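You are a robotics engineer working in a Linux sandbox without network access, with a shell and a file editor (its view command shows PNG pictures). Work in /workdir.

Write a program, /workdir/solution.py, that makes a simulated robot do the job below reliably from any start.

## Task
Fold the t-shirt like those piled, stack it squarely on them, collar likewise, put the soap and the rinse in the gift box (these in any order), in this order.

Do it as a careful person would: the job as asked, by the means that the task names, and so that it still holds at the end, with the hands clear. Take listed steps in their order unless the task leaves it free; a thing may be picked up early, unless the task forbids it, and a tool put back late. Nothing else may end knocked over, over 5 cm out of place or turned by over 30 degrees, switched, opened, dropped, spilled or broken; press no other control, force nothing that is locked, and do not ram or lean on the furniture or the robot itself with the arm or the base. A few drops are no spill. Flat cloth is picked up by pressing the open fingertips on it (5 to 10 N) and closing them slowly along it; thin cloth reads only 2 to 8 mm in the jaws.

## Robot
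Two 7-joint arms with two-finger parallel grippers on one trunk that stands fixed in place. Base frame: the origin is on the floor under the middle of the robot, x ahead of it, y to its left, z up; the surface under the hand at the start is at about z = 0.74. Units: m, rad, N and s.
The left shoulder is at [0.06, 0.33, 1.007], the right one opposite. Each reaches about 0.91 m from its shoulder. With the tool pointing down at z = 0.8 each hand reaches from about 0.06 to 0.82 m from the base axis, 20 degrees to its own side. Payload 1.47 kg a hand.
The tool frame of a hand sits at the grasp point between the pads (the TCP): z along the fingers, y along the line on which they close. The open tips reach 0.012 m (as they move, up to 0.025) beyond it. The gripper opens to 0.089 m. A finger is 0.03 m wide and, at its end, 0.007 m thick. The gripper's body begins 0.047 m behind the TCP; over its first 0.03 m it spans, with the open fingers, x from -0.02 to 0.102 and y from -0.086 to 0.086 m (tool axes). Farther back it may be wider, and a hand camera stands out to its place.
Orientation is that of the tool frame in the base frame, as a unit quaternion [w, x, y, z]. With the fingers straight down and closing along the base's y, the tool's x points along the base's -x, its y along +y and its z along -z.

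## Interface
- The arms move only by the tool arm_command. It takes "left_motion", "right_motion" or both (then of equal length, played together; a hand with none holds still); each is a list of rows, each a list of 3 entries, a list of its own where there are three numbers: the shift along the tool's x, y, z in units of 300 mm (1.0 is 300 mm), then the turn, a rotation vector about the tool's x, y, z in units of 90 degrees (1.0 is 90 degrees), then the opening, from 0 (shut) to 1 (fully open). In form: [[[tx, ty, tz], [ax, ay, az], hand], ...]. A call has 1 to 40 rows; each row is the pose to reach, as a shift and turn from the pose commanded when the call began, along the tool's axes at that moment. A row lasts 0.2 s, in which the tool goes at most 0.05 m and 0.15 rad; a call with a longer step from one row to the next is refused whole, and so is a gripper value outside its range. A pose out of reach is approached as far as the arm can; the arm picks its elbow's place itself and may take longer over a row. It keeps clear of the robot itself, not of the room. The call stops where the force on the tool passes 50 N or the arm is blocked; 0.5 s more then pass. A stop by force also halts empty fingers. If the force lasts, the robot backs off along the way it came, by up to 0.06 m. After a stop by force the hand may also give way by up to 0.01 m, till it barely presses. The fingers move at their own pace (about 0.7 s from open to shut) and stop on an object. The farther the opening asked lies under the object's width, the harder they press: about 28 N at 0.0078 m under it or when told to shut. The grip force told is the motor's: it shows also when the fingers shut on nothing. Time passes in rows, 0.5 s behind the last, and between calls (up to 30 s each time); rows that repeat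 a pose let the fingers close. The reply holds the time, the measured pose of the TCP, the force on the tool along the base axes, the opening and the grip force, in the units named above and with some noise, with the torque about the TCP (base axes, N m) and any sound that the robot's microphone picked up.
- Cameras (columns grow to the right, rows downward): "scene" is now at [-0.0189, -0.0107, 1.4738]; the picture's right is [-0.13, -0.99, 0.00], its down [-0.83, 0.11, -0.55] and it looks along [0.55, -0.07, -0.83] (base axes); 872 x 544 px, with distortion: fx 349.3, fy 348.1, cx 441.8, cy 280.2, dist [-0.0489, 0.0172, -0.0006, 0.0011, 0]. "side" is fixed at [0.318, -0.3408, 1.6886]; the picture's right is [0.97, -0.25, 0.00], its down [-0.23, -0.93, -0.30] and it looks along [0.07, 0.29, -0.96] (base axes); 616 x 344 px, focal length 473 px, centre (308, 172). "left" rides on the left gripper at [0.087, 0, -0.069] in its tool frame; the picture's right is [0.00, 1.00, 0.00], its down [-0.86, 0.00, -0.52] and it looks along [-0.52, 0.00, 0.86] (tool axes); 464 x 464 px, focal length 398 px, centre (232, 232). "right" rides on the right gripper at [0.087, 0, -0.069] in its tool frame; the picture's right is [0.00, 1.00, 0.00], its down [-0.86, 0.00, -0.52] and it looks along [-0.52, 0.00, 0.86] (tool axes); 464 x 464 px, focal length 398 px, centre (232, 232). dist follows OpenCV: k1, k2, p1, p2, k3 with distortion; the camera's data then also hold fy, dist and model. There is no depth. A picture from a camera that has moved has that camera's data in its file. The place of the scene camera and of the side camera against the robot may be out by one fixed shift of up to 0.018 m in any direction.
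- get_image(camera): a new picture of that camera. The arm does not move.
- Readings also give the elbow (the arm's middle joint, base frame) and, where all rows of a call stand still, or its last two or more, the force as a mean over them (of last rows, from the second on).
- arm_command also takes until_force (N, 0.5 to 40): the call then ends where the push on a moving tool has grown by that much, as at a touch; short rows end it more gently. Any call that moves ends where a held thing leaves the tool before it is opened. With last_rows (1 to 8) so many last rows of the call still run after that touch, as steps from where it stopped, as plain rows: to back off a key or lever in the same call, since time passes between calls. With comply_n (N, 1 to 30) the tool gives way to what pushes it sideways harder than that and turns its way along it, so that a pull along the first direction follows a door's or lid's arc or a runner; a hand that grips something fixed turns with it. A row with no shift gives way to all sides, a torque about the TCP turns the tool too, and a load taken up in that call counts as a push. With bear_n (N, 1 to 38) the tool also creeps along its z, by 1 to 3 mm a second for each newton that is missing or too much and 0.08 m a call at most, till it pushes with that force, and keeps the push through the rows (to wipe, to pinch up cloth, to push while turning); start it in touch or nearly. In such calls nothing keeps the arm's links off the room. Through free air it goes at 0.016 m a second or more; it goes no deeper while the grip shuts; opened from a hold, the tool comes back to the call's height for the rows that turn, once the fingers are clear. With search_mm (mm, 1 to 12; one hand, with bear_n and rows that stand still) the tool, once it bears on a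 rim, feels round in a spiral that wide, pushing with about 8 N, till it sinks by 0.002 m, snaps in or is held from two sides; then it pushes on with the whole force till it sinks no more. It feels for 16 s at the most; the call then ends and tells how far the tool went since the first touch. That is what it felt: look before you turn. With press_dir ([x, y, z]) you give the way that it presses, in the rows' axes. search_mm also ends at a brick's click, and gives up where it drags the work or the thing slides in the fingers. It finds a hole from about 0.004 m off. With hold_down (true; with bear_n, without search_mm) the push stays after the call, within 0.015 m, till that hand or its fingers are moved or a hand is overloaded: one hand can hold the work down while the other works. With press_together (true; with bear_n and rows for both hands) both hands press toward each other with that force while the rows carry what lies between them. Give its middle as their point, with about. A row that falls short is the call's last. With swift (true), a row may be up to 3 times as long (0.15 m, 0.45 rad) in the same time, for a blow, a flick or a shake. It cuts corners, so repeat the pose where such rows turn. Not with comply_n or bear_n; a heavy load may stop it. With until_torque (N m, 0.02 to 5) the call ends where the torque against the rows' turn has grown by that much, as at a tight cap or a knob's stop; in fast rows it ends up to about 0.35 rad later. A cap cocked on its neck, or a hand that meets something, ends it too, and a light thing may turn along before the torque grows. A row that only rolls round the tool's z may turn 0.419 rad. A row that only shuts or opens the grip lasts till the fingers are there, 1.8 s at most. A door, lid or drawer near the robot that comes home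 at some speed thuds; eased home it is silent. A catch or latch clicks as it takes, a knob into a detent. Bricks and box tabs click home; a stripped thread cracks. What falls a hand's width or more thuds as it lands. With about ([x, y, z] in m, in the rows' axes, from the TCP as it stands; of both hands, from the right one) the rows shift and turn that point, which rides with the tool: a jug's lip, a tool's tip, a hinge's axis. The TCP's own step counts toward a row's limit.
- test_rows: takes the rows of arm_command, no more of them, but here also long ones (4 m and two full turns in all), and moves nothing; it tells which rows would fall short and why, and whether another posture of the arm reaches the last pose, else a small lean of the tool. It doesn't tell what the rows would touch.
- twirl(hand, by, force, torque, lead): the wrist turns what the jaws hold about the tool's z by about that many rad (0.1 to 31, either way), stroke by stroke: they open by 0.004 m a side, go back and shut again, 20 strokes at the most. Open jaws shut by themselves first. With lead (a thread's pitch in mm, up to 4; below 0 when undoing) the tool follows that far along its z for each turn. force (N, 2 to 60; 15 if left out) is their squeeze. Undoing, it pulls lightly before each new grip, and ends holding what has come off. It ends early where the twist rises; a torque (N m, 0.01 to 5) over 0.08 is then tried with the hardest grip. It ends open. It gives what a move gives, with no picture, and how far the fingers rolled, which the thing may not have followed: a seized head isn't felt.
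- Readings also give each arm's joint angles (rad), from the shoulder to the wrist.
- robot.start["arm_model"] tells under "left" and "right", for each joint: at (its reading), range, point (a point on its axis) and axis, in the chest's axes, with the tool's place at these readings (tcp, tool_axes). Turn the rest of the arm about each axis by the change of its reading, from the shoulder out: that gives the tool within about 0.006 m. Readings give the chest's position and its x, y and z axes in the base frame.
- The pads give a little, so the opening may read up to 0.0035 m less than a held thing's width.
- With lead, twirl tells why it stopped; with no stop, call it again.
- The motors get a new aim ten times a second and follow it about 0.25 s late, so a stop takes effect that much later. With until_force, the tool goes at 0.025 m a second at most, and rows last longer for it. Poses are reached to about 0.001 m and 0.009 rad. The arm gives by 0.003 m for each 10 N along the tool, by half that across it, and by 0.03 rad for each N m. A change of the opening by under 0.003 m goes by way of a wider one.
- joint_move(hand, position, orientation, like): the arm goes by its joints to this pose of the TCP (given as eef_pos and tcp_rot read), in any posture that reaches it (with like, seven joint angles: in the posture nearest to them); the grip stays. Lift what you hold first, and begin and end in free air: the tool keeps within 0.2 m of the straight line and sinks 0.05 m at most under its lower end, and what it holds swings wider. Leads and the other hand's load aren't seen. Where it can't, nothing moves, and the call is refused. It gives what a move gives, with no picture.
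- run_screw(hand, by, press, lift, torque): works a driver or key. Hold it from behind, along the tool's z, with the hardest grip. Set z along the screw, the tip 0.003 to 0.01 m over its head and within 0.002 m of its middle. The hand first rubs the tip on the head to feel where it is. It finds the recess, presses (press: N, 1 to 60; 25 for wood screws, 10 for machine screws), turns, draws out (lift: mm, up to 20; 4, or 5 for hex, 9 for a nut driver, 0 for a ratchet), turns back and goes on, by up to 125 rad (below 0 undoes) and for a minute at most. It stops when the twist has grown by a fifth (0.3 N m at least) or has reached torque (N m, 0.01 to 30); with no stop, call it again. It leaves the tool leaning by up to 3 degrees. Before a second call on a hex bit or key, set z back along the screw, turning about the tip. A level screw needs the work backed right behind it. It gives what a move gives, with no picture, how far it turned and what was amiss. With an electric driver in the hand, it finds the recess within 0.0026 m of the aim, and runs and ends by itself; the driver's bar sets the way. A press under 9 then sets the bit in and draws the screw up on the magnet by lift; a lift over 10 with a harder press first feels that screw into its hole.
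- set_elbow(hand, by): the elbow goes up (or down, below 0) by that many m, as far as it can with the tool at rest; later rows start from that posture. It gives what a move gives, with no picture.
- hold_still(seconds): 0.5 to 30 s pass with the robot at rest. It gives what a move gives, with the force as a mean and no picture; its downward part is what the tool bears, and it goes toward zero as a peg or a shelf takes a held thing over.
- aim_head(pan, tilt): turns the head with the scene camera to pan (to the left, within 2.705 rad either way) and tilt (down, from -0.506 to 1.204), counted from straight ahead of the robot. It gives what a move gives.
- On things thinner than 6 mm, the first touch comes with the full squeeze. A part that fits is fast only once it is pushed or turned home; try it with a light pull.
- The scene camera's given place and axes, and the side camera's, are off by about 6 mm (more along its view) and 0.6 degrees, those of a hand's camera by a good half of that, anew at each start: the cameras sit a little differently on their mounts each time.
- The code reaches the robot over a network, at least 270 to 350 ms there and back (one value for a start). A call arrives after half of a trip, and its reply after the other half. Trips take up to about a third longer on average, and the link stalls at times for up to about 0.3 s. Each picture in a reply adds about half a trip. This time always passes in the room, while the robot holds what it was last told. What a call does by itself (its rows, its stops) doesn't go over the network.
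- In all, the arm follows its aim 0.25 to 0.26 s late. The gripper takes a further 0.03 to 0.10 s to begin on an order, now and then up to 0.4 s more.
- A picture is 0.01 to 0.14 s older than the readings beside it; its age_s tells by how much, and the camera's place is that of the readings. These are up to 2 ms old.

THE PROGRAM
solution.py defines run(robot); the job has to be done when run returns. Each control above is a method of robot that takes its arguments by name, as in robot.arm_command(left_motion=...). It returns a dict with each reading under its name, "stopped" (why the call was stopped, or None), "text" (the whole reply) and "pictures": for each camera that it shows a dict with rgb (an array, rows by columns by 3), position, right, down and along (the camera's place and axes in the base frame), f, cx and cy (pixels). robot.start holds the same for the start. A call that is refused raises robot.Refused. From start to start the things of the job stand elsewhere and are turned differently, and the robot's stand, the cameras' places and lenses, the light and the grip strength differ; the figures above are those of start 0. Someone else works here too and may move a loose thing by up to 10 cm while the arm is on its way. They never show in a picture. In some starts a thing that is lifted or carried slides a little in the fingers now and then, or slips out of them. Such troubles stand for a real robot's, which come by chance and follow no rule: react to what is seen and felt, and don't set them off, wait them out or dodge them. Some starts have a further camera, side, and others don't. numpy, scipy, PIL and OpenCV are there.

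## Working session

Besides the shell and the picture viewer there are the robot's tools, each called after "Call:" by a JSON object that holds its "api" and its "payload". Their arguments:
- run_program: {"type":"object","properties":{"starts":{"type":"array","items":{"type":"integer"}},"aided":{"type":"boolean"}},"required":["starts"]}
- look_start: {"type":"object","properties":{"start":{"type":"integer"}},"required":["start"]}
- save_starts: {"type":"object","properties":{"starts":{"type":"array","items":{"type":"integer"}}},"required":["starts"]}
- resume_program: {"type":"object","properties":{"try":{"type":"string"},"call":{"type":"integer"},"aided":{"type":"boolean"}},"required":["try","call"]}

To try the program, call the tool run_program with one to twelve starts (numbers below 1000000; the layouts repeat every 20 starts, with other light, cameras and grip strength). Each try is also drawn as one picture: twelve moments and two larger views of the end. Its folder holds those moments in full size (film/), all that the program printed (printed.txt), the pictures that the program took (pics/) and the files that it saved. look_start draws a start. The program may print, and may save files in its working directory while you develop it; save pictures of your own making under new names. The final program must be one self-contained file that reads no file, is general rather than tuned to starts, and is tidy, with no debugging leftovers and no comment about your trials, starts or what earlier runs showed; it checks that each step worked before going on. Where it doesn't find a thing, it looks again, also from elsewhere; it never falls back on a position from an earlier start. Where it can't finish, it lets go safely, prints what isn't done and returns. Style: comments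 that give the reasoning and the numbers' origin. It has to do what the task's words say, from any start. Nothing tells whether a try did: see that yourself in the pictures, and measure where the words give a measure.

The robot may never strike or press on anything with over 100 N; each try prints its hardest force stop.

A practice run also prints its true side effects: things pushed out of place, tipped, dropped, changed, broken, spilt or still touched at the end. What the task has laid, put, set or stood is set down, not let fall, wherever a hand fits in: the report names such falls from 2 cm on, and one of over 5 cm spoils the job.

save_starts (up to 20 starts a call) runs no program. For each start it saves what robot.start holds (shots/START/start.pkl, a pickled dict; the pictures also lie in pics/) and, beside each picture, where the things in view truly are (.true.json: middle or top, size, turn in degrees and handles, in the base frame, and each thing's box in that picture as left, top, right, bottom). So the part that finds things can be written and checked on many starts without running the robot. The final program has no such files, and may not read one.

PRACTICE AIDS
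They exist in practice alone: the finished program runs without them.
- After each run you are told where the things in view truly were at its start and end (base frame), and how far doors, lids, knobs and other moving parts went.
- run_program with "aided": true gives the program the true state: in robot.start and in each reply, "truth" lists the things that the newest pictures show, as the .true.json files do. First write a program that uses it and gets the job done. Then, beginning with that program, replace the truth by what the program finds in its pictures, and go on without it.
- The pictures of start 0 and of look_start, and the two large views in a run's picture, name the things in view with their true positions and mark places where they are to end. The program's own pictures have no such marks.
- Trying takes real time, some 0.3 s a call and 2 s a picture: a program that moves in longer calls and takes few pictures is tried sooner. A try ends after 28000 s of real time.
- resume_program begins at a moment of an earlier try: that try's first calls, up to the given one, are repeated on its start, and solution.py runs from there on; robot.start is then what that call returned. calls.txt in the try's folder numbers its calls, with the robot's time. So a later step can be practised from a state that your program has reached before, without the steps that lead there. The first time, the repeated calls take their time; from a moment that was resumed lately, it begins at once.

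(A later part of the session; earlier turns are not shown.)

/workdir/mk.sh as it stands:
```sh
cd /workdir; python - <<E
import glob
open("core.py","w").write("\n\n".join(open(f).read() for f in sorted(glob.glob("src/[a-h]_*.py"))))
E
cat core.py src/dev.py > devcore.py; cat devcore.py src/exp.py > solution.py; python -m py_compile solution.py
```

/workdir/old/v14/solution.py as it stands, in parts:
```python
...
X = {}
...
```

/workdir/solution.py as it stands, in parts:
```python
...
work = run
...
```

View /workdir/runs/027_start496/film.png

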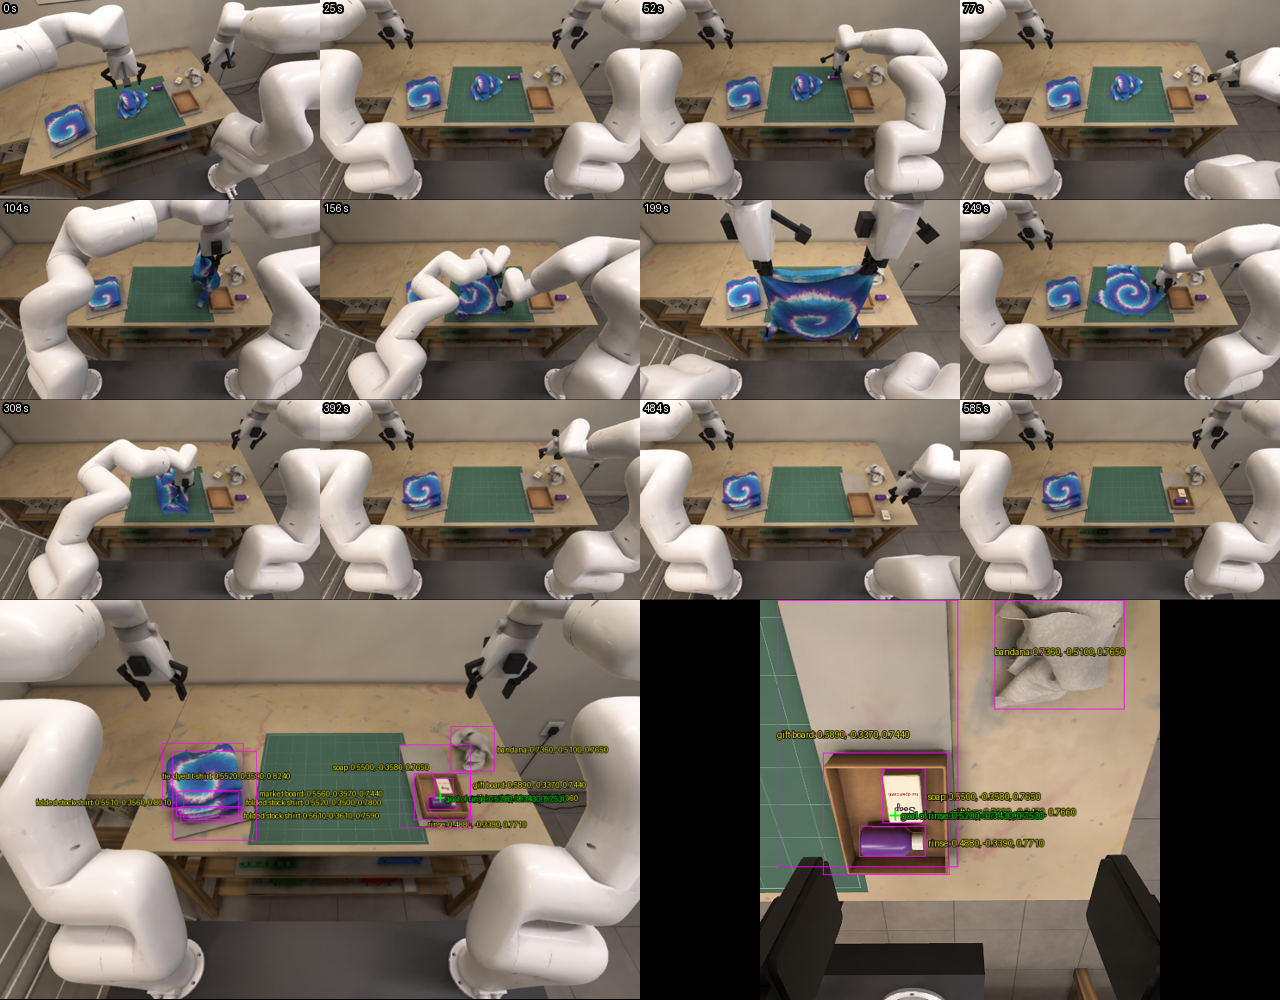

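```bash
cd /workdir; cat src/a_base.py src/d_things.py; sed -n 255,296p src/g_shirt.py
```

```text
"""Folds the t-shirt like the piled ones, stacks it on them, and puts the soap and the rinse in the gift box.

1. Survey. The hand cameras find the things from straight above. A gift that lies where the shirt will go is put
   aside, and where the box and the pile leave too narrow a lane, the empty box is moved for the time being.
2. Spreading. The shirt is hung by its corners until its hem shows, and then laid out by the hem, front down.
3. Folding. Both sides go in and the collar end goes onto the hem end, as on the piled shirts.
4. Stacking. The packet is carried by its fold and drawn onto the pile, with its collar the same way.
5. Packing. The box goes back to its place, and the soap and the rinse are set down in it.

Every step is checked by the grip's opening or by a new picture, and done again if it did not work. The robot's
figures come from its description, the sizes and colours of things are measured on the things, and all places come
from pictures. Units are m, rad and N, in the base frame.
"""
import itertools
import math

import cv2
import numpy as np
from scipy.optimize import minimize
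from scipy.spatial.distance import cdist
from scipy.spatial.transform import Rotation

# From the robot's description. TIP is how far the shut fingertips stand beyond the TCP.
TABLE = 0.74
HANDS = ('left', 'right')
SHOULDER = {'left': np.array([0.06, 0.33, 1.007]), 'right': np.array([0.06, -0.33, 1.007])}
FULL_GAP = 0.089
TIP = 0.0245


class Trouble(Exception):
    """A step did not work and the job cannot go on."""


def norm(v):
    return np.linalg.norm(v, axis=-1)


def unit(v):
    v = np.asarray(v, float)
    return v / np.maximum(norm(v), 1e-9)[..., None]


def wrap(angle, period=2 * math.pi):
    return (angle + period / 2) % period - period / 2


def heading(v):
    return math.atan2(v[1], v[0])


def along(angle):
    return np.array([math.cos(angle), math.sin(angle)])


def left_of(v):
    return np.array([-v[1], v[0]])


def xyz(xy, z):
    return np.array([xy[0], xy[1], z])


def cheapest(options):
    """Of tuples that begin with a cost, the one with the lowest."""
    return min(options, key=lambda option: option[0])


class Block:
    """An upright box on the table: middle, heading of its length, size and the height of its top."""

    def __init__(self, centre, angle, size, top):
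        self.centre, self.angle, self.size, self.top = np.array(centre[:2], float), angle, np.array(size, float), top
        self.axes = np.array([along(angle), left_of(along(angle))])

    def distance(self, xy):
        """Distance from the outline seen from above, below 0 inside."""
        q = np.abs((np.asarray(xy)[..., :2] - self.centre) @ self.axes.T) - self.size / 2
        return norm(np.maximum(q, 0)) + np.minimum(q.max(-1), 0)

    def clearance(self, points):
        """Distance from the solid, below 0 inside."""
        d, h = self.distance(points), points[..., 2] - self.top
        return np.hypot(np.maximum(d, 0), np.maximum(h, 0)) + np.minimum(np.maximum(d, h), 0)

    def corners(self, margin=0.0):
        return self.centre + (np.array([[1, 1], [1, -1], [-1, -1], [-1, 1]]) * (self.size / 2 + margin)) @ self.axes
# ---------------------------------------------------------------- finding the other things

# Measures of the soap, of the rinse's bottle with and without its cap, and of the board that the gifts are laid out on.
SOAP = np.array([0.062, 0.040, 0.024])
BOTTLE_WIDTH, BOTTLE_LENGTH, BOTTLE_BODY = 0.036, 0.073, 0.058
BOARD, BOARD_TOP = np.array([0.33, 0.15]), TABLE + 0.009
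# The gift box as it stands on that board.
BOX_WALL, BOX_FLOOR, RIM = 0.003, BOARD_TOP + 0.004, BOARD_TOP + 0.035


def soap_face(cam, centre, half, size, height):
    """The cream rectangle of this size that fits best: (score, Block). Four clear edges score 2, print adds 0.6.

    In shade the soap is no brighter than the table, but all four of its edges still step down."""
    view = View(cam, centre, half, TABLE + 0.006 + height, 0.001 if half < 0.2 else 0.002)
    light = np.log(view.rgb[..., 1] + 10)
    strokes = cv2.morphologyEx(light, cv2.MORPH_BLACKHAT, disk(0.004 / view.res))
    pale = (view.green > 0.8) & (view.red > 0.8) & (view.red < 1.65) & (view.rgb[..., 1] > 55)
    cream = (np.abs(view.green - 1.17) < 0.075) & (np.abs(view.red - 1.15) < 0.14)
    flaws = np.float32(0.6 * ~cream + 3 * ~pale)
    k = -view.res * np.arange(-round(0.044 / view.res), round(0.044 / view.res) + 1)
    grid = np.stack(np.meshgrid(k, k, indexing='ij'), -1)
    ends, normals, found = np.array(size) / 2, np.array([[1, 0], [-1, 0], [0, 1], [0, -1]]), []

    def zone(local, middle, reach):
        weights = np.clip((reach - np.abs(local - middle)) / view.res + 0.5, 0, 1).prod(-1)
        return (weights / weights.sum()).astype(np.float32)

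    for angle in np.arange(0, math.pi, 60 * view.res):
        local = grid @ np.array([along(angle), left_of(along(angle))]).T
        # Strips 3 mm wide, just inside and just outside each edge.
        inner, outer = (np.array([zone(local, normal * (ends + off), np.where(normal, 0.0015, ends - 0.004))
                                  for normal in normals]) for off in (-0.0025, 0.002))
        steps = np.tanh(np.array([cv2.filter2D(light, -1, kernel) for kernel in inner - outer]) / 0.4)
        ink = cv2.filter2D(strokes, -1, zone(local, 0, [0.018, 0.012]) - 2 * inner.mean(0)) * (size[1] > 0.03)
        # The edge of the picture or of a finger is no edge of the soap.
        unseen = cv2.filter2D(np.float32(~view.seen), -1, outer.mean(0))
        score = (steps.min(0) + steps.mean(0) + 12 * np.minimum(ink, 0.05)
                 - cv2.filter2D(flaws, -1, zone(local, 0, ends - 0.002)) - 12 * np.maximum(unseen - 0.02, 0))
        found.append((score.max(), score.argmax(), angle))
    score, at, angle = max(found)
    return score, Block(view.grid.reshape(-1, 2)[at], angle, size, view.z)


def find_soap(cam, centre, half):
    """The bar lies flat as a rule, but after a slip it may stand on its side or its end.

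    Corners of other pale things score up to about 1; from 1.8 on there is no doubt."""
    score, soap = 1.15, None
    for up in (2, 1, 0):
        if score < 1.8:
            match = soap_face(cam, centre, half, np.delete(SOAP, up), SOAP[up])
            score, soap = match if match[0] > score else (score, soap)
    return soap


def find_rinse(cam, centre, half):
    """The bottle is purple, but unlike the shirts has no blue beside it. From above it is round standing, long lying."""
    view = View(cam, centre, half, TABLE + 0.03, 0.001 if half < 0.2 else 0.002)
    mm = 0.001 / view.res
    blue = opened(view.seen & (view.red < 0.6) & (view.green < 0.95) & (view.green > view.red), 2 * mm)
    purple = opened((view.green < 0.8) & (view.red - view.green > 0.1) & (view.red < 1.15) & (view.rgb[..., 2] > 30), 1)
    purple &= ~grown(closed(blue, 14 * mm), 10 * mm)
    # The white label, up to 30 mm long, may part the purple in two.
    for part in sorted((part & purple for part in blobs(grown(purple, 15 * mm))), key=np.count_nonzero, reverse=True):
        body = rectangle(view.grid[part], BOARD_TOP + BOTTLE_WIDTH)
        if (view.area(part) > 2.5e-4 and 0.015 < body.size[1] < 0.044 and body.size[0] < 0.07
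                and blue[body.distance(view.grid) < 0.03].mean() < 0.22):
            if body.size[0] < (BOTTLE_WIDTH + BOTTLE_BODY) / 2:
                return Block(body.centre, 0, (BOTTLE_WIDTH,) * 2, BOARD_TOP + BOTTLE_LENGTH)
            # The cap adds to the purple body at one end or the other.
            return Block(body.centre, body.angle, (2 * BOTTLE_LENGTH - BOTTLE_BODY, BOTTLE_WIDTH), body.top)
    return None


def cardboard(view):
    """Red over green is 1.25 on the gift box and 1.03 on the table."""
    return (view.red > 1.15 * view.green) & (view.red > 1.5) & (view.rgb[..., 0] > 35)


def find_box(cam, centre, half):
    """A well filled brown rectangle of about 0.15 by 0.125 m."""
    view = View(cam, centre, half, RIM)
    for part in blobs(opened(filled(closed(opened(cardboard(view), 1), 2)), 6)):
        box = rectangle(view.grid[part], RIM)
        if box.size[1] > 0.09 and box.size[0] < 0.2 and view.area(part) > 0.7 * box.size.prod():
            return box
    return None


def bare_table(view):
    """The beige table top has 1.29 and 1.24; the limits take in its paint stains."""
    return (view.red > 1.1) & (view.red < 1.55) & (view.green > 1.12) & (view.rgb[..., 1] > 90)


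def right_edge(view):
    """The y to which the table is seen to reach. The wall is a paler beige, so only the full colour counts."""
    bare = bare_table(view)
    return view.grid[opened(bare & (view.red > np.median(view.red[bare]) - 0.04), 4), 1].min()


def board_and_rag(view, table, things):
    """The two colourless things on the table. The board is the rectangle that the box may hide half of."""
    grey = table & (np.abs(view.red - 1.04) < 0.14) & (np.abs(view.green - 1.06) < 0.1) & (view.rgb[..., 1] > 70)
    for thing in things:
        grey &= ~view.covered_by(thing, 0.005)
    elsewhere = (opened(bare_table(view) | greenish(view.rgb), 2) & ~grey) | (view.seen & ~table)
    evidence, fits = np.float32(grey + 0.5 * cardboard(view) - 4 * elsewhere), []
    k = -view.res * np.arange(-round(0.18 / view.res), round(0.18 / view.res) + 1)
    window = np.stack(np.meshgrid(k, k, indexing='ij'), -1)
    for angle in np.arange(0, math.pi, 0.035):
        inside = np.float32(Block((0, 0), angle, BOARD, BOARD_TOP).distance(window) < 0)
        total = cv2.filter2D(evidence, -1, inside, borderType=cv2.BORDER_CONSTANT)
        fits.append((total.max(), total.argmax(), angle))
    _, at, angle = max(fits)
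    board = Block(view.grid.reshape(-1, 2)[at], angle, BOARD, BOARD_TOP)
    rest = blobs(opened(closed(grey & ~view.covered_by(board, 0.006), 2), 5))
    return board, rectangle(view.grid[rest[0]], TABLE + 0.06) if rest else None
        """Hangs the shirt by the ends of its hem close to the robot and draws it out over the table, front down.

        One finger goes beside the hem, so that the cloth hangs from its very rim and may trail either way. The path
        starts a shirt's length up and back; the grips, 0.022 m in from the corners, are 0.285 m apart when taut."""
        lie = self.best_lie()
        path = [xyz(lie.at((0, HEM_V + 0.028 + v)), TABLE + z)
                for v, z in ((0.52, 0.47), (0.47, 0.40), (0.10, 0.05), (0, 0.01), (-0.04, 0.045))]
        for point in path:
            # Any nearer, the hands would be at the robot's own trunk.
            point[0] = max(point[0], 0.195)
        # If the arms would cross, a quarter turn comes first; it ends with the far corner on the side of the hand that needs it.
        quarter_turns = self.crosswise(((0, 0.45), (-0.14, 0.38), (-0.14, 0.22), (0, 0.05), (0.14, 0.012)),
                                       {(0, 1): 20, (math.pi, -1): 20})
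        return self.hang_and_lay([point + 0.022 * inward + (0.012 + self.deeper()) * up for point, inward, up in corners],
                                 [heading(up) for _, _, up in corners], 0.285, [(heading(lie.eu), path, 0)] + quarter_turns, True)

    def open_hem(self, view, body):
        """The hem's corners, if the lower part of the shirt lies open enough to tell them and they are a hem's width apart."""
        guesses = [(SKIRT.refine(view, body), 0.3)] if body.misfit < 0.3 else []
        guesses.append((SKIRT.find(view), 0.22))
        if self.trailing is not None:
            # What trailed behind the hands is most likely the hem, so a poorer match will do there.
            guesses.append((SKIRT.find(view, toward=heading(-self.trailing)), 0.32))
        for pose, limit in guesses:
            corners = hem_corners(view, pose)
            if (pose.misfit < limit and 0.22 < norm(corners[0][0] - corners[1][0]) < 0.37
                    and all(self.can_grip(point + 0.025 * inward + 0.012 * up, 0.022) for point, inward, up in corners)):
                return corners
        return None

    def ready(self, view, body, hem_lays):
        """Whether the shirt lies smooth and at the best lie, with both sleeves out where they can be gripped.

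        Each lay by the hem that did not bring this about lowers the demands. A hem turned up a little does no harm."""
        lie, hem = self.best_lie(), np.array([extent(view, body, 1, u)[0] for u in (-0.11, 0, 0.11)])
        off = lie.uv(body.at((0, hem[1]))) - (0, HEM_V)
        return (body.face == BACK and body.misfit < 0.04 + 0.02 * hem_lays and hem.max() < -0.19
                and abs(wrap(body.angle - lie.angle)) < 0.3 and np.abs(off).max() < 0.055
                and body.at((0, COLLAR_V))[0] > self.bench.near_edge - 0.02
                and all(self.sleeve_grip(view, body, side, 0.19 - 0.02 * hem_lays) for side in (-1, 1)))

    def spread(self):
```

```bash
cd /workdir; cat src/c_vision.py | cut -c1-135; grep -n -i -E "trial|earlier|debug|start [0-9]|truth|open\(|pickle|TODO" core.py | cut -c1-140
```

```text
# ---------------------------------------------------------------- pictures

# The green cutting mat serves as a grey card: every picture is scaled so that the mat has this colour. Colours are
# then told by red and green over blue, which shade does not change; their limits lie between the things' own values.
MAT_RGB = np.array([72., 110., 90.])


def project(cam, points):
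    """Pixels of points in the base frame, by OpenCV's camera model."""
    d = np.asarray(points, float) - cam['position']
    depth = np.maximum(d @ cam['along'], 1e-3)
    x, y = d @ cam['right'] / depth, d @ cam['down'] / depth
    if 'dist' in cam:
        k1, k2, p1, p2, k3 = cam['dist']
        r2 = x * x + y * y
        s = 1 + r2 * (k1 + r2 * (k2 + r2 * k3))
        x, y = x * s + 2 * p1 * x * y + p2 * (r2 + 2 * x * x), y * s + p1 * (r2 + 2 * y * y) + 2 * p2 * x * y
    return np.stack([cam['cx'] + cam['f'] * x, cam['cy'] + cam.get('fy', cam['f']) * y], -1)


def slide(cam, points, z):
    """Moves points along their lines of sight to the height z."""
    d = np.asarray(points, float) - cam['position']
    return cam['position'] + d * (z - cam['position'][2]) / d[..., 2:]


def disk(r):
    return cv2.getStructuringElement(cv2.MORPH_ELLIPSE, (2 * int(r) + 1,) * 2)


def grown(mask, r):
    return cv2.dilate(mask.astype(np.uint8), disk(r)) > 0


def opened(mask, r):
    return cv2.morphologyEx(mask.astype(np.uint8), cv2.MORPH_OPEN, disk(r)) > 0


def closed(mask, r):
    return cv2.morphologyEx(mask.astype(np.uint8), cv2.MORPH_CLOSE, disk(r)) > 0


def outlines(mask):
    return cv2.findContours(mask.astype(np.uint8), cv2.RETR_EXTERNAL, cv2.CHAIN_APPROX_NONE)[0]


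def filled(mask):
    return cv2.drawContours(np.zeros(mask.shape, np.uint8), outlines(mask), -1, 1, -1) > 0


def blobs(mask):
    """The connected parts of a mask, largest first."""
    _, labels, stats, _ = cv2.connectedComponentsWithStats(mask.astype(np.uint8))
    return [labels == i for i in 1 + np.argsort(-stats[1:, cv2.CC_STAT_AREA])[:12]]


def rectangle(points, top):
    """The smallest Block round the points, its length first."""
    centre, size, degrees = cv2.minAreaRect(np.asarray(points, np.float32))
    return Block(centre, math.radians(degrees + 90 * (size[1] > size[0])), sorted(size, reverse=True), top)


def greenish(rgb):
    """The mat, within limits wide enough for any camera's colour cast."""
    r, g, b = np.moveaxis(rgb.astype(np.float32), -1, 0)
    return (g > 1.18 * r) & (g < 1.9 * r) & (b < 1.1 * g) & (g > 30)


def white_balance(rgb):
    """Gains that give the mat its nominal colour, or None if too little of it shows."""
    mat = opened(greenish(rgb), 2)
    return MAT_RGB / np.median(rgb[mat], axis=0) if mat.sum() > 6000 else None


def features(cloth, red, green):
    """What is matched: being cloth, and its two colour ratios, centred and scaled to a like spread."""
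    cloth = cloth.astype(np.float32)
    return np.dstack([cloth, cloth * (red - 0.45) * 1.3, cloth * (green - 0.68) * 2.6]).astype(np.float32)


class View:
    """A picture redrawn as a map of the level plane at height z, with x up and y to the left."""

    def __init__(self, cam, centre, half=0.36, z=TABLE + 0.004, res=0.002):
        self.cam, self.centre, self.z, self.res, self.n = cam, np.array(centre[:2], float), z, res, round(half / res)
        k = np.arange(-self.n, self.n + 1)
        self.grid = self.centre - res * np.stack(np.meshgrid(k, k, indexing='ij'), -1)
        uv = project(cam, np.dstack([self.grid, np.full(self.grid.shape[:2], z)])).astype(np.float32) - 0.5
        smooth = cv2.GaussianBlur(cam['rgb'], (0, 0), 0.6).astype(np.float32)
        raw = cv2.remap(smooth, uv[..., 0], uv[..., 1], cv2.INTER_LINEAR)
        self.rgb = raw * cam['gain'].astype(np.float32)
        # The black fingers count as unseen. Where the camera clips, the ratios mean nothing.
        self.seen, self.glare = self.rgb.max(2) > 42, raw[..., 0] > 225
        blue = self.rgb[..., 2] + 1
        self.red, self.green = self.rgb[..., 0] / blue, self.rgb[..., 1] / blue
        self.cloth = self.outline = self.look = None

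    def px(self, xy):
        return (self.n + (self.centre - np.asarray(xy)[..., :2]) / self.res)[..., ::-1]

    def xy(self, px):
        return self.centre - (np.asarray(px)[..., ::-1] - self.n) * self.res

    def sample(self, image, xy):
        px = self.px(xy).astype(np.float32)
        return cv2.remap(image.astype(np.float32), px[..., 0], px[..., 1], cv2.INTER_LINEAR)

    def area(self, mask):
        return mask.sum() * self.res ** 2

    def covered_by(self, block, margin=0.0):
        """What the block hides from this camera."""
        corners = [xyz(c, z) for c in block.corners(margin) for z in (TABLE, block.top)]
        hull = cv2.convexHull(np.round(self.px(slide(self.cam, corners, self.z))).astype(np.int32))
        return cv2.fillConvexPoly(np.zeros(self.seen.shape, np.uint8), hull, 1) > 0

    def dyed(self):
        """Tie-dyed cloth: blue or purple, and the white within 0.016 m of these, half a white band's width."""
        dye = opened(self.seen & ~self.glare & (self.green < 0.95) & (self.red < 1.15) & (self.red + self.green < 1.8), 1)
        white = ((self.red > 0.3) & (self.red < 1.12) & (self.green < 1.1)
                 & (self.rgb[..., 2] > 150 + 35 * (self.red > 1.0)))
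        return filled(closed(dye | (white & grown(dye, 0.016 / self.res)), 1))

    def set_cloth(self, mask):
        """Makes this part of the map the one that Patches are matched with."""
        self.cloth = mask
        self.outline = self.xy(max(outlines(mask), key=len)[:, 0].astype(float))
        look = features(mask, np.clip(self.red, 0.25, 1.0), np.clip(self.green, 0.48, 1.02))
        self.look = cv2.GaussianBlur(look, (0, 0), 0.003 / self.res)


# ---------------------------------------------------------------- finding shirts

# The shirt's measures when flat, from the eye of its spiral: u across, v toward the collar.
HALF_WIDTH, HEM_V, COLLAR_V = 0.162, -0.274, 0.170
SIDE = [(0, 0.158), (0.035, 0.160), (0.05, COLLAR_V), (0.06, 0.160), (0.16, 0.122), (0.25, 0.068),
        (0.208, -0.012), (HALF_WIDTH, 0.0), (HALF_WIDTH, HEM_V)]
OUTLINE = np.array(SIDE + [(-u, v) for u, v in SIDE[::-1]])
# The spiral's pitch, and red and green over blue across one of its turns. The dye goes through both layers, so
# the spiral winds one way on the back and the other way on the front.
PITCH = 0.109
DYE = np.array([[.39, .53], [.34, .53], [.33, .54], [.32, .55], [.31, .58], [.31, .63], [.30, .67], [.30, .70],
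                [.31, .75], [.32, .80], [.41, .86], [.69, .95], [.91, 1.01], [.94, .89], [.81, .63], [.58, .53]])
BACK, FRONT = 1, -1


class Pose:
    """How a shirt lies: the eye of its spiral, the heading of its collar and the face that is up."""

    def __init__(self, origin, angle, face, misfit=0.0):
        self.origin, self.angle, self.face, self.misfit = np.array(origin, float), angle, face, misfit
        self.ev = along(angle)
        self.eu = -face * left_of(self.ev)

    def at(self, uv):
        return self.origin + np.asarray(uv, float) @ np.array([self.eu, self.ev])

    def uv(self, xy):
        return (np.asarray(xy)[..., :2] - self.origin) @ np.array([self.eu, self.ev]).T


class Patch:
    """A part of the shirt as it looks when flat, and how much each spot of it counts in a match.

    The misfit is a mean squared difference: about 0.03 on smooth cloth, 0.15 on creased cloth, over 0.4 on a heap."""
    RES = 0.004

    def __init__(self, anchor, reach, weight, outline=OUTLINE):
        self.anchor, self.n = np.array(anchor, float), int(reach / self.RES)
        k = np.arange(-self.n, self.n + 1) * self.RES
        u, v = np.meshgrid(anchor[0] + k, anchor[1] - k)
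        # The outline is drawn four times as fine, for soft edges.
        fine = np.zeros((4 * len(k),) * 2, np.uint8)
        corners = ((outline - self.anchor) * [1, -1] / self.RES + self.n) * 4 + 1.5
        cv2.fillPoly(fine, [np.round(corners).astype(np.int32)], 255)
        inside = cv2.resize(fine, u.shape, interpolation=cv2.INTER_AREA) / 255
        phase = (np.hypot(u, v) / PITCH - np.arctan2(v, u) / (2 * math.pi)) * len(DYE)
        colours = [np.interp(phase, np.arange(len(DYE)), c, period=len(DYE)) for c in DYE.T]
        self.look = cv2.GaussianBlur(features(inside, *colours), (0, 0), 0.7)
        self.uv = np.dstack([u, v])
        weights = weight(u, v) * grown(inside > 0.5, 5) * (norm(self.uv - self.anchor) < reach)
        self.weights = (weights / weights.sum()).astype(np.float32)

    def placed(self, anchor_xy, angle, face):
        return Pose(Pose(anchor_xy, angle, face).at(-self.anchor), angle, face)

    def misfit(self, view, pose):
        return float((((view.sample(view.look, pose.at(self.uv)) - self.look) ** 2).sum(2) * self.weights).sum())

    def refine(self, view, pose):
        """The pose near this one that fits best."""
        def moved(x):
            return self.placed(pose.at(self.anchor) + 0.01 * x[:2], pose.angle + 0.1 * x[2], pose.face)
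        fit = minimize(lambda x: self.misfit(view, moved(x)), np.zeros(3), method='Nelder-Mead',
                       options=dict(initial_simplex=np.vstack([np.zeros(3), 0.5 * np.eye(3)]), xatol=0.03, fatol=1e-4))
        found = moved(fit.x)
        found.misfit = fit.fun
        return found

    def find(self, view, faces=(BACK, FRONT), toward=None):
        """The pose that fits best, out of all places, faces and turns (or those within 30 degrees of toward)."""
        thin, n = round(self.RES / view.res), self.n
        small = cv2.copyMakeBorder(view.look[::thin, ::thin], n, n, n, n, cv2.BORDER_CONSTANT)
        image = np.dstack([small, (small ** 2).sum(2)])
        # Correlating with this gives the weighted squared difference, up to a constant.
        template = np.dstack([-2 * self.look * self.weights[..., None], self.weights])
        found = []
        for face in faces:
            matches = []
            for degrees in range(0, 360, 10) if toward is None else math.degrees(toward) + np.arange(-30, 31, 10):
                turned = cv2.warpAffine(template[:, ::face], cv2.getRotationMatrix2D((n, n), degrees, 1), template.shape[:2])
                low, _, at, _ = cv2.minMaxLoc(cv2.matchTemplate(image, turned, cv2.TM_CCORR))
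                matches.append((low, at, degrees))
            _, at, degrees = cheapest(matches)
            found.append(self.refine(view, self.placed(view.xy(np.array(at) * thin), math.radians(degrees), face)))
        return min(found, key=lambda pose: pose.misfit)


# The body without sleeves and hem, which curl; the part toward the hem; what stays in sight when the -u side is in.
BODY = Patch((0, -0.02), 0.26, lambda u, v: 1.0 * ((np.abs(u) < HALF_WIDTH - 0.01) | (v < -0.03)) * (v > -0.175))
SKIRT = Patch((0, -0.21), 0.21, lambda u, v: np.clip((-0.10 - v) / 0.08, 0, 1))
OPEN_HALF = Patch((0.05, -0.07), 0.28,
                  lambda u, v: 1.0 * (v > -0.175) * np.where(v < -0.04, u > -0.015, (u > 0.075) & (u < 0.15)))

# Measures of the piled shirts, which show their front: length and width, the v of their fold and of their middle,
# and the angle between their print and their edges.
FOLDED, CREASE_V, MIDDLE_V, STOCK_SKEW = np.array([0.222, 0.189]), -0.052, 0.057, 0.035
STOCK = Patch((0, MIDDLE_V), 0.17, lambda u, v: 1.0 * (v < 0.125),
              np.array([(0.092, CREASE_V), (0.092, 0.15), (-0.092, 0.15), (-0.092, CREASE_V)]))


def sharp_tips(view):
    """Corners of the cloth, sharpest first: (point, way inward, share of cloth round it; 0.5 on a straight rim)."""
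    px = view.px(view.outline).round().astype(int)
    disks = [disk(r / view.res) for r in (0.010, 0.024)]
    share = np.mean([cv2.filter2D(view.cloth.astype(np.float32), -1, d / d.sum())[px[:, 1], px[:, 0]] for d in disks], 0)
    cloth, tips = view.grid[view.cloth], []
    for i in np.argsort(share):
        point = view.outline[i]
        if share[i] > 0.46 and len(tips) >= 4:
            break
        if all(norm(point - tip[0]) > 0.03 for tip in tips):
            tips.append((point, unit(cloth[norm(cloth - point) < 0.025].mean(0) - point), float(share[i])))
    return tips


def hem_end(uv, side):
    """Which point of an outline is the hem's end on this side: the farthest down and out, sleeves apart."""
    return np.argmax(np.where(uv[:, 1] < -0.12, side * uv[:, 0] - 1.3 * uv[:, 1], -np.inf))


def hem_corners(view, pose):
    """For the hem's ends at -u and +u: (corner, way along the hem, way up the body)."""
    uv, corners = pose.uv(view.outline), []
    for side in (-1, 1):
        i = hem_end(uv, side)
        rel = uv - uv[i]
        hem = (norm(rel) < 0.07) & (norm(rel) > 0.012) & (-side * rel[:, 0] > np.abs(rel[:, 1]))
        inward = -side * pose.eu
        if hem.any():
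            inward = unit(inward + unit(view.outline[hem].mean(0) - view.outline[i]))
        corners.append((view.outline[i], inward, left_of(inward) * np.sign(left_of(inward) @ pose.ev)))
    return corners


def extent(view, pose, axis, at, width=0.01):
    """Lowest and highest u (axis 0) or v (axis 1) of the cloth in a band at the other coordinate."""
    uv = pose.uv(view.grid[view.cloth])
    off = np.abs(uv[:, 1 - axis] - at)
    band = uv[off < off.min() + width, axis]
    return np.array([band.min(), band.max()])
```

```bash
cd /workdir; cat > src/exp.py <<'E'
def run(robot):
    X.update(limit=3600)
    work(robot)
E
sh mk.sh; cp core.py solution.py; python -m py_compile solution.py; md5sum solution.py; wc -l solution.py
```

```text
f75b8f29ebf8e20b52df7b545fc5bfc6  solution.py
1750 solution.py
```

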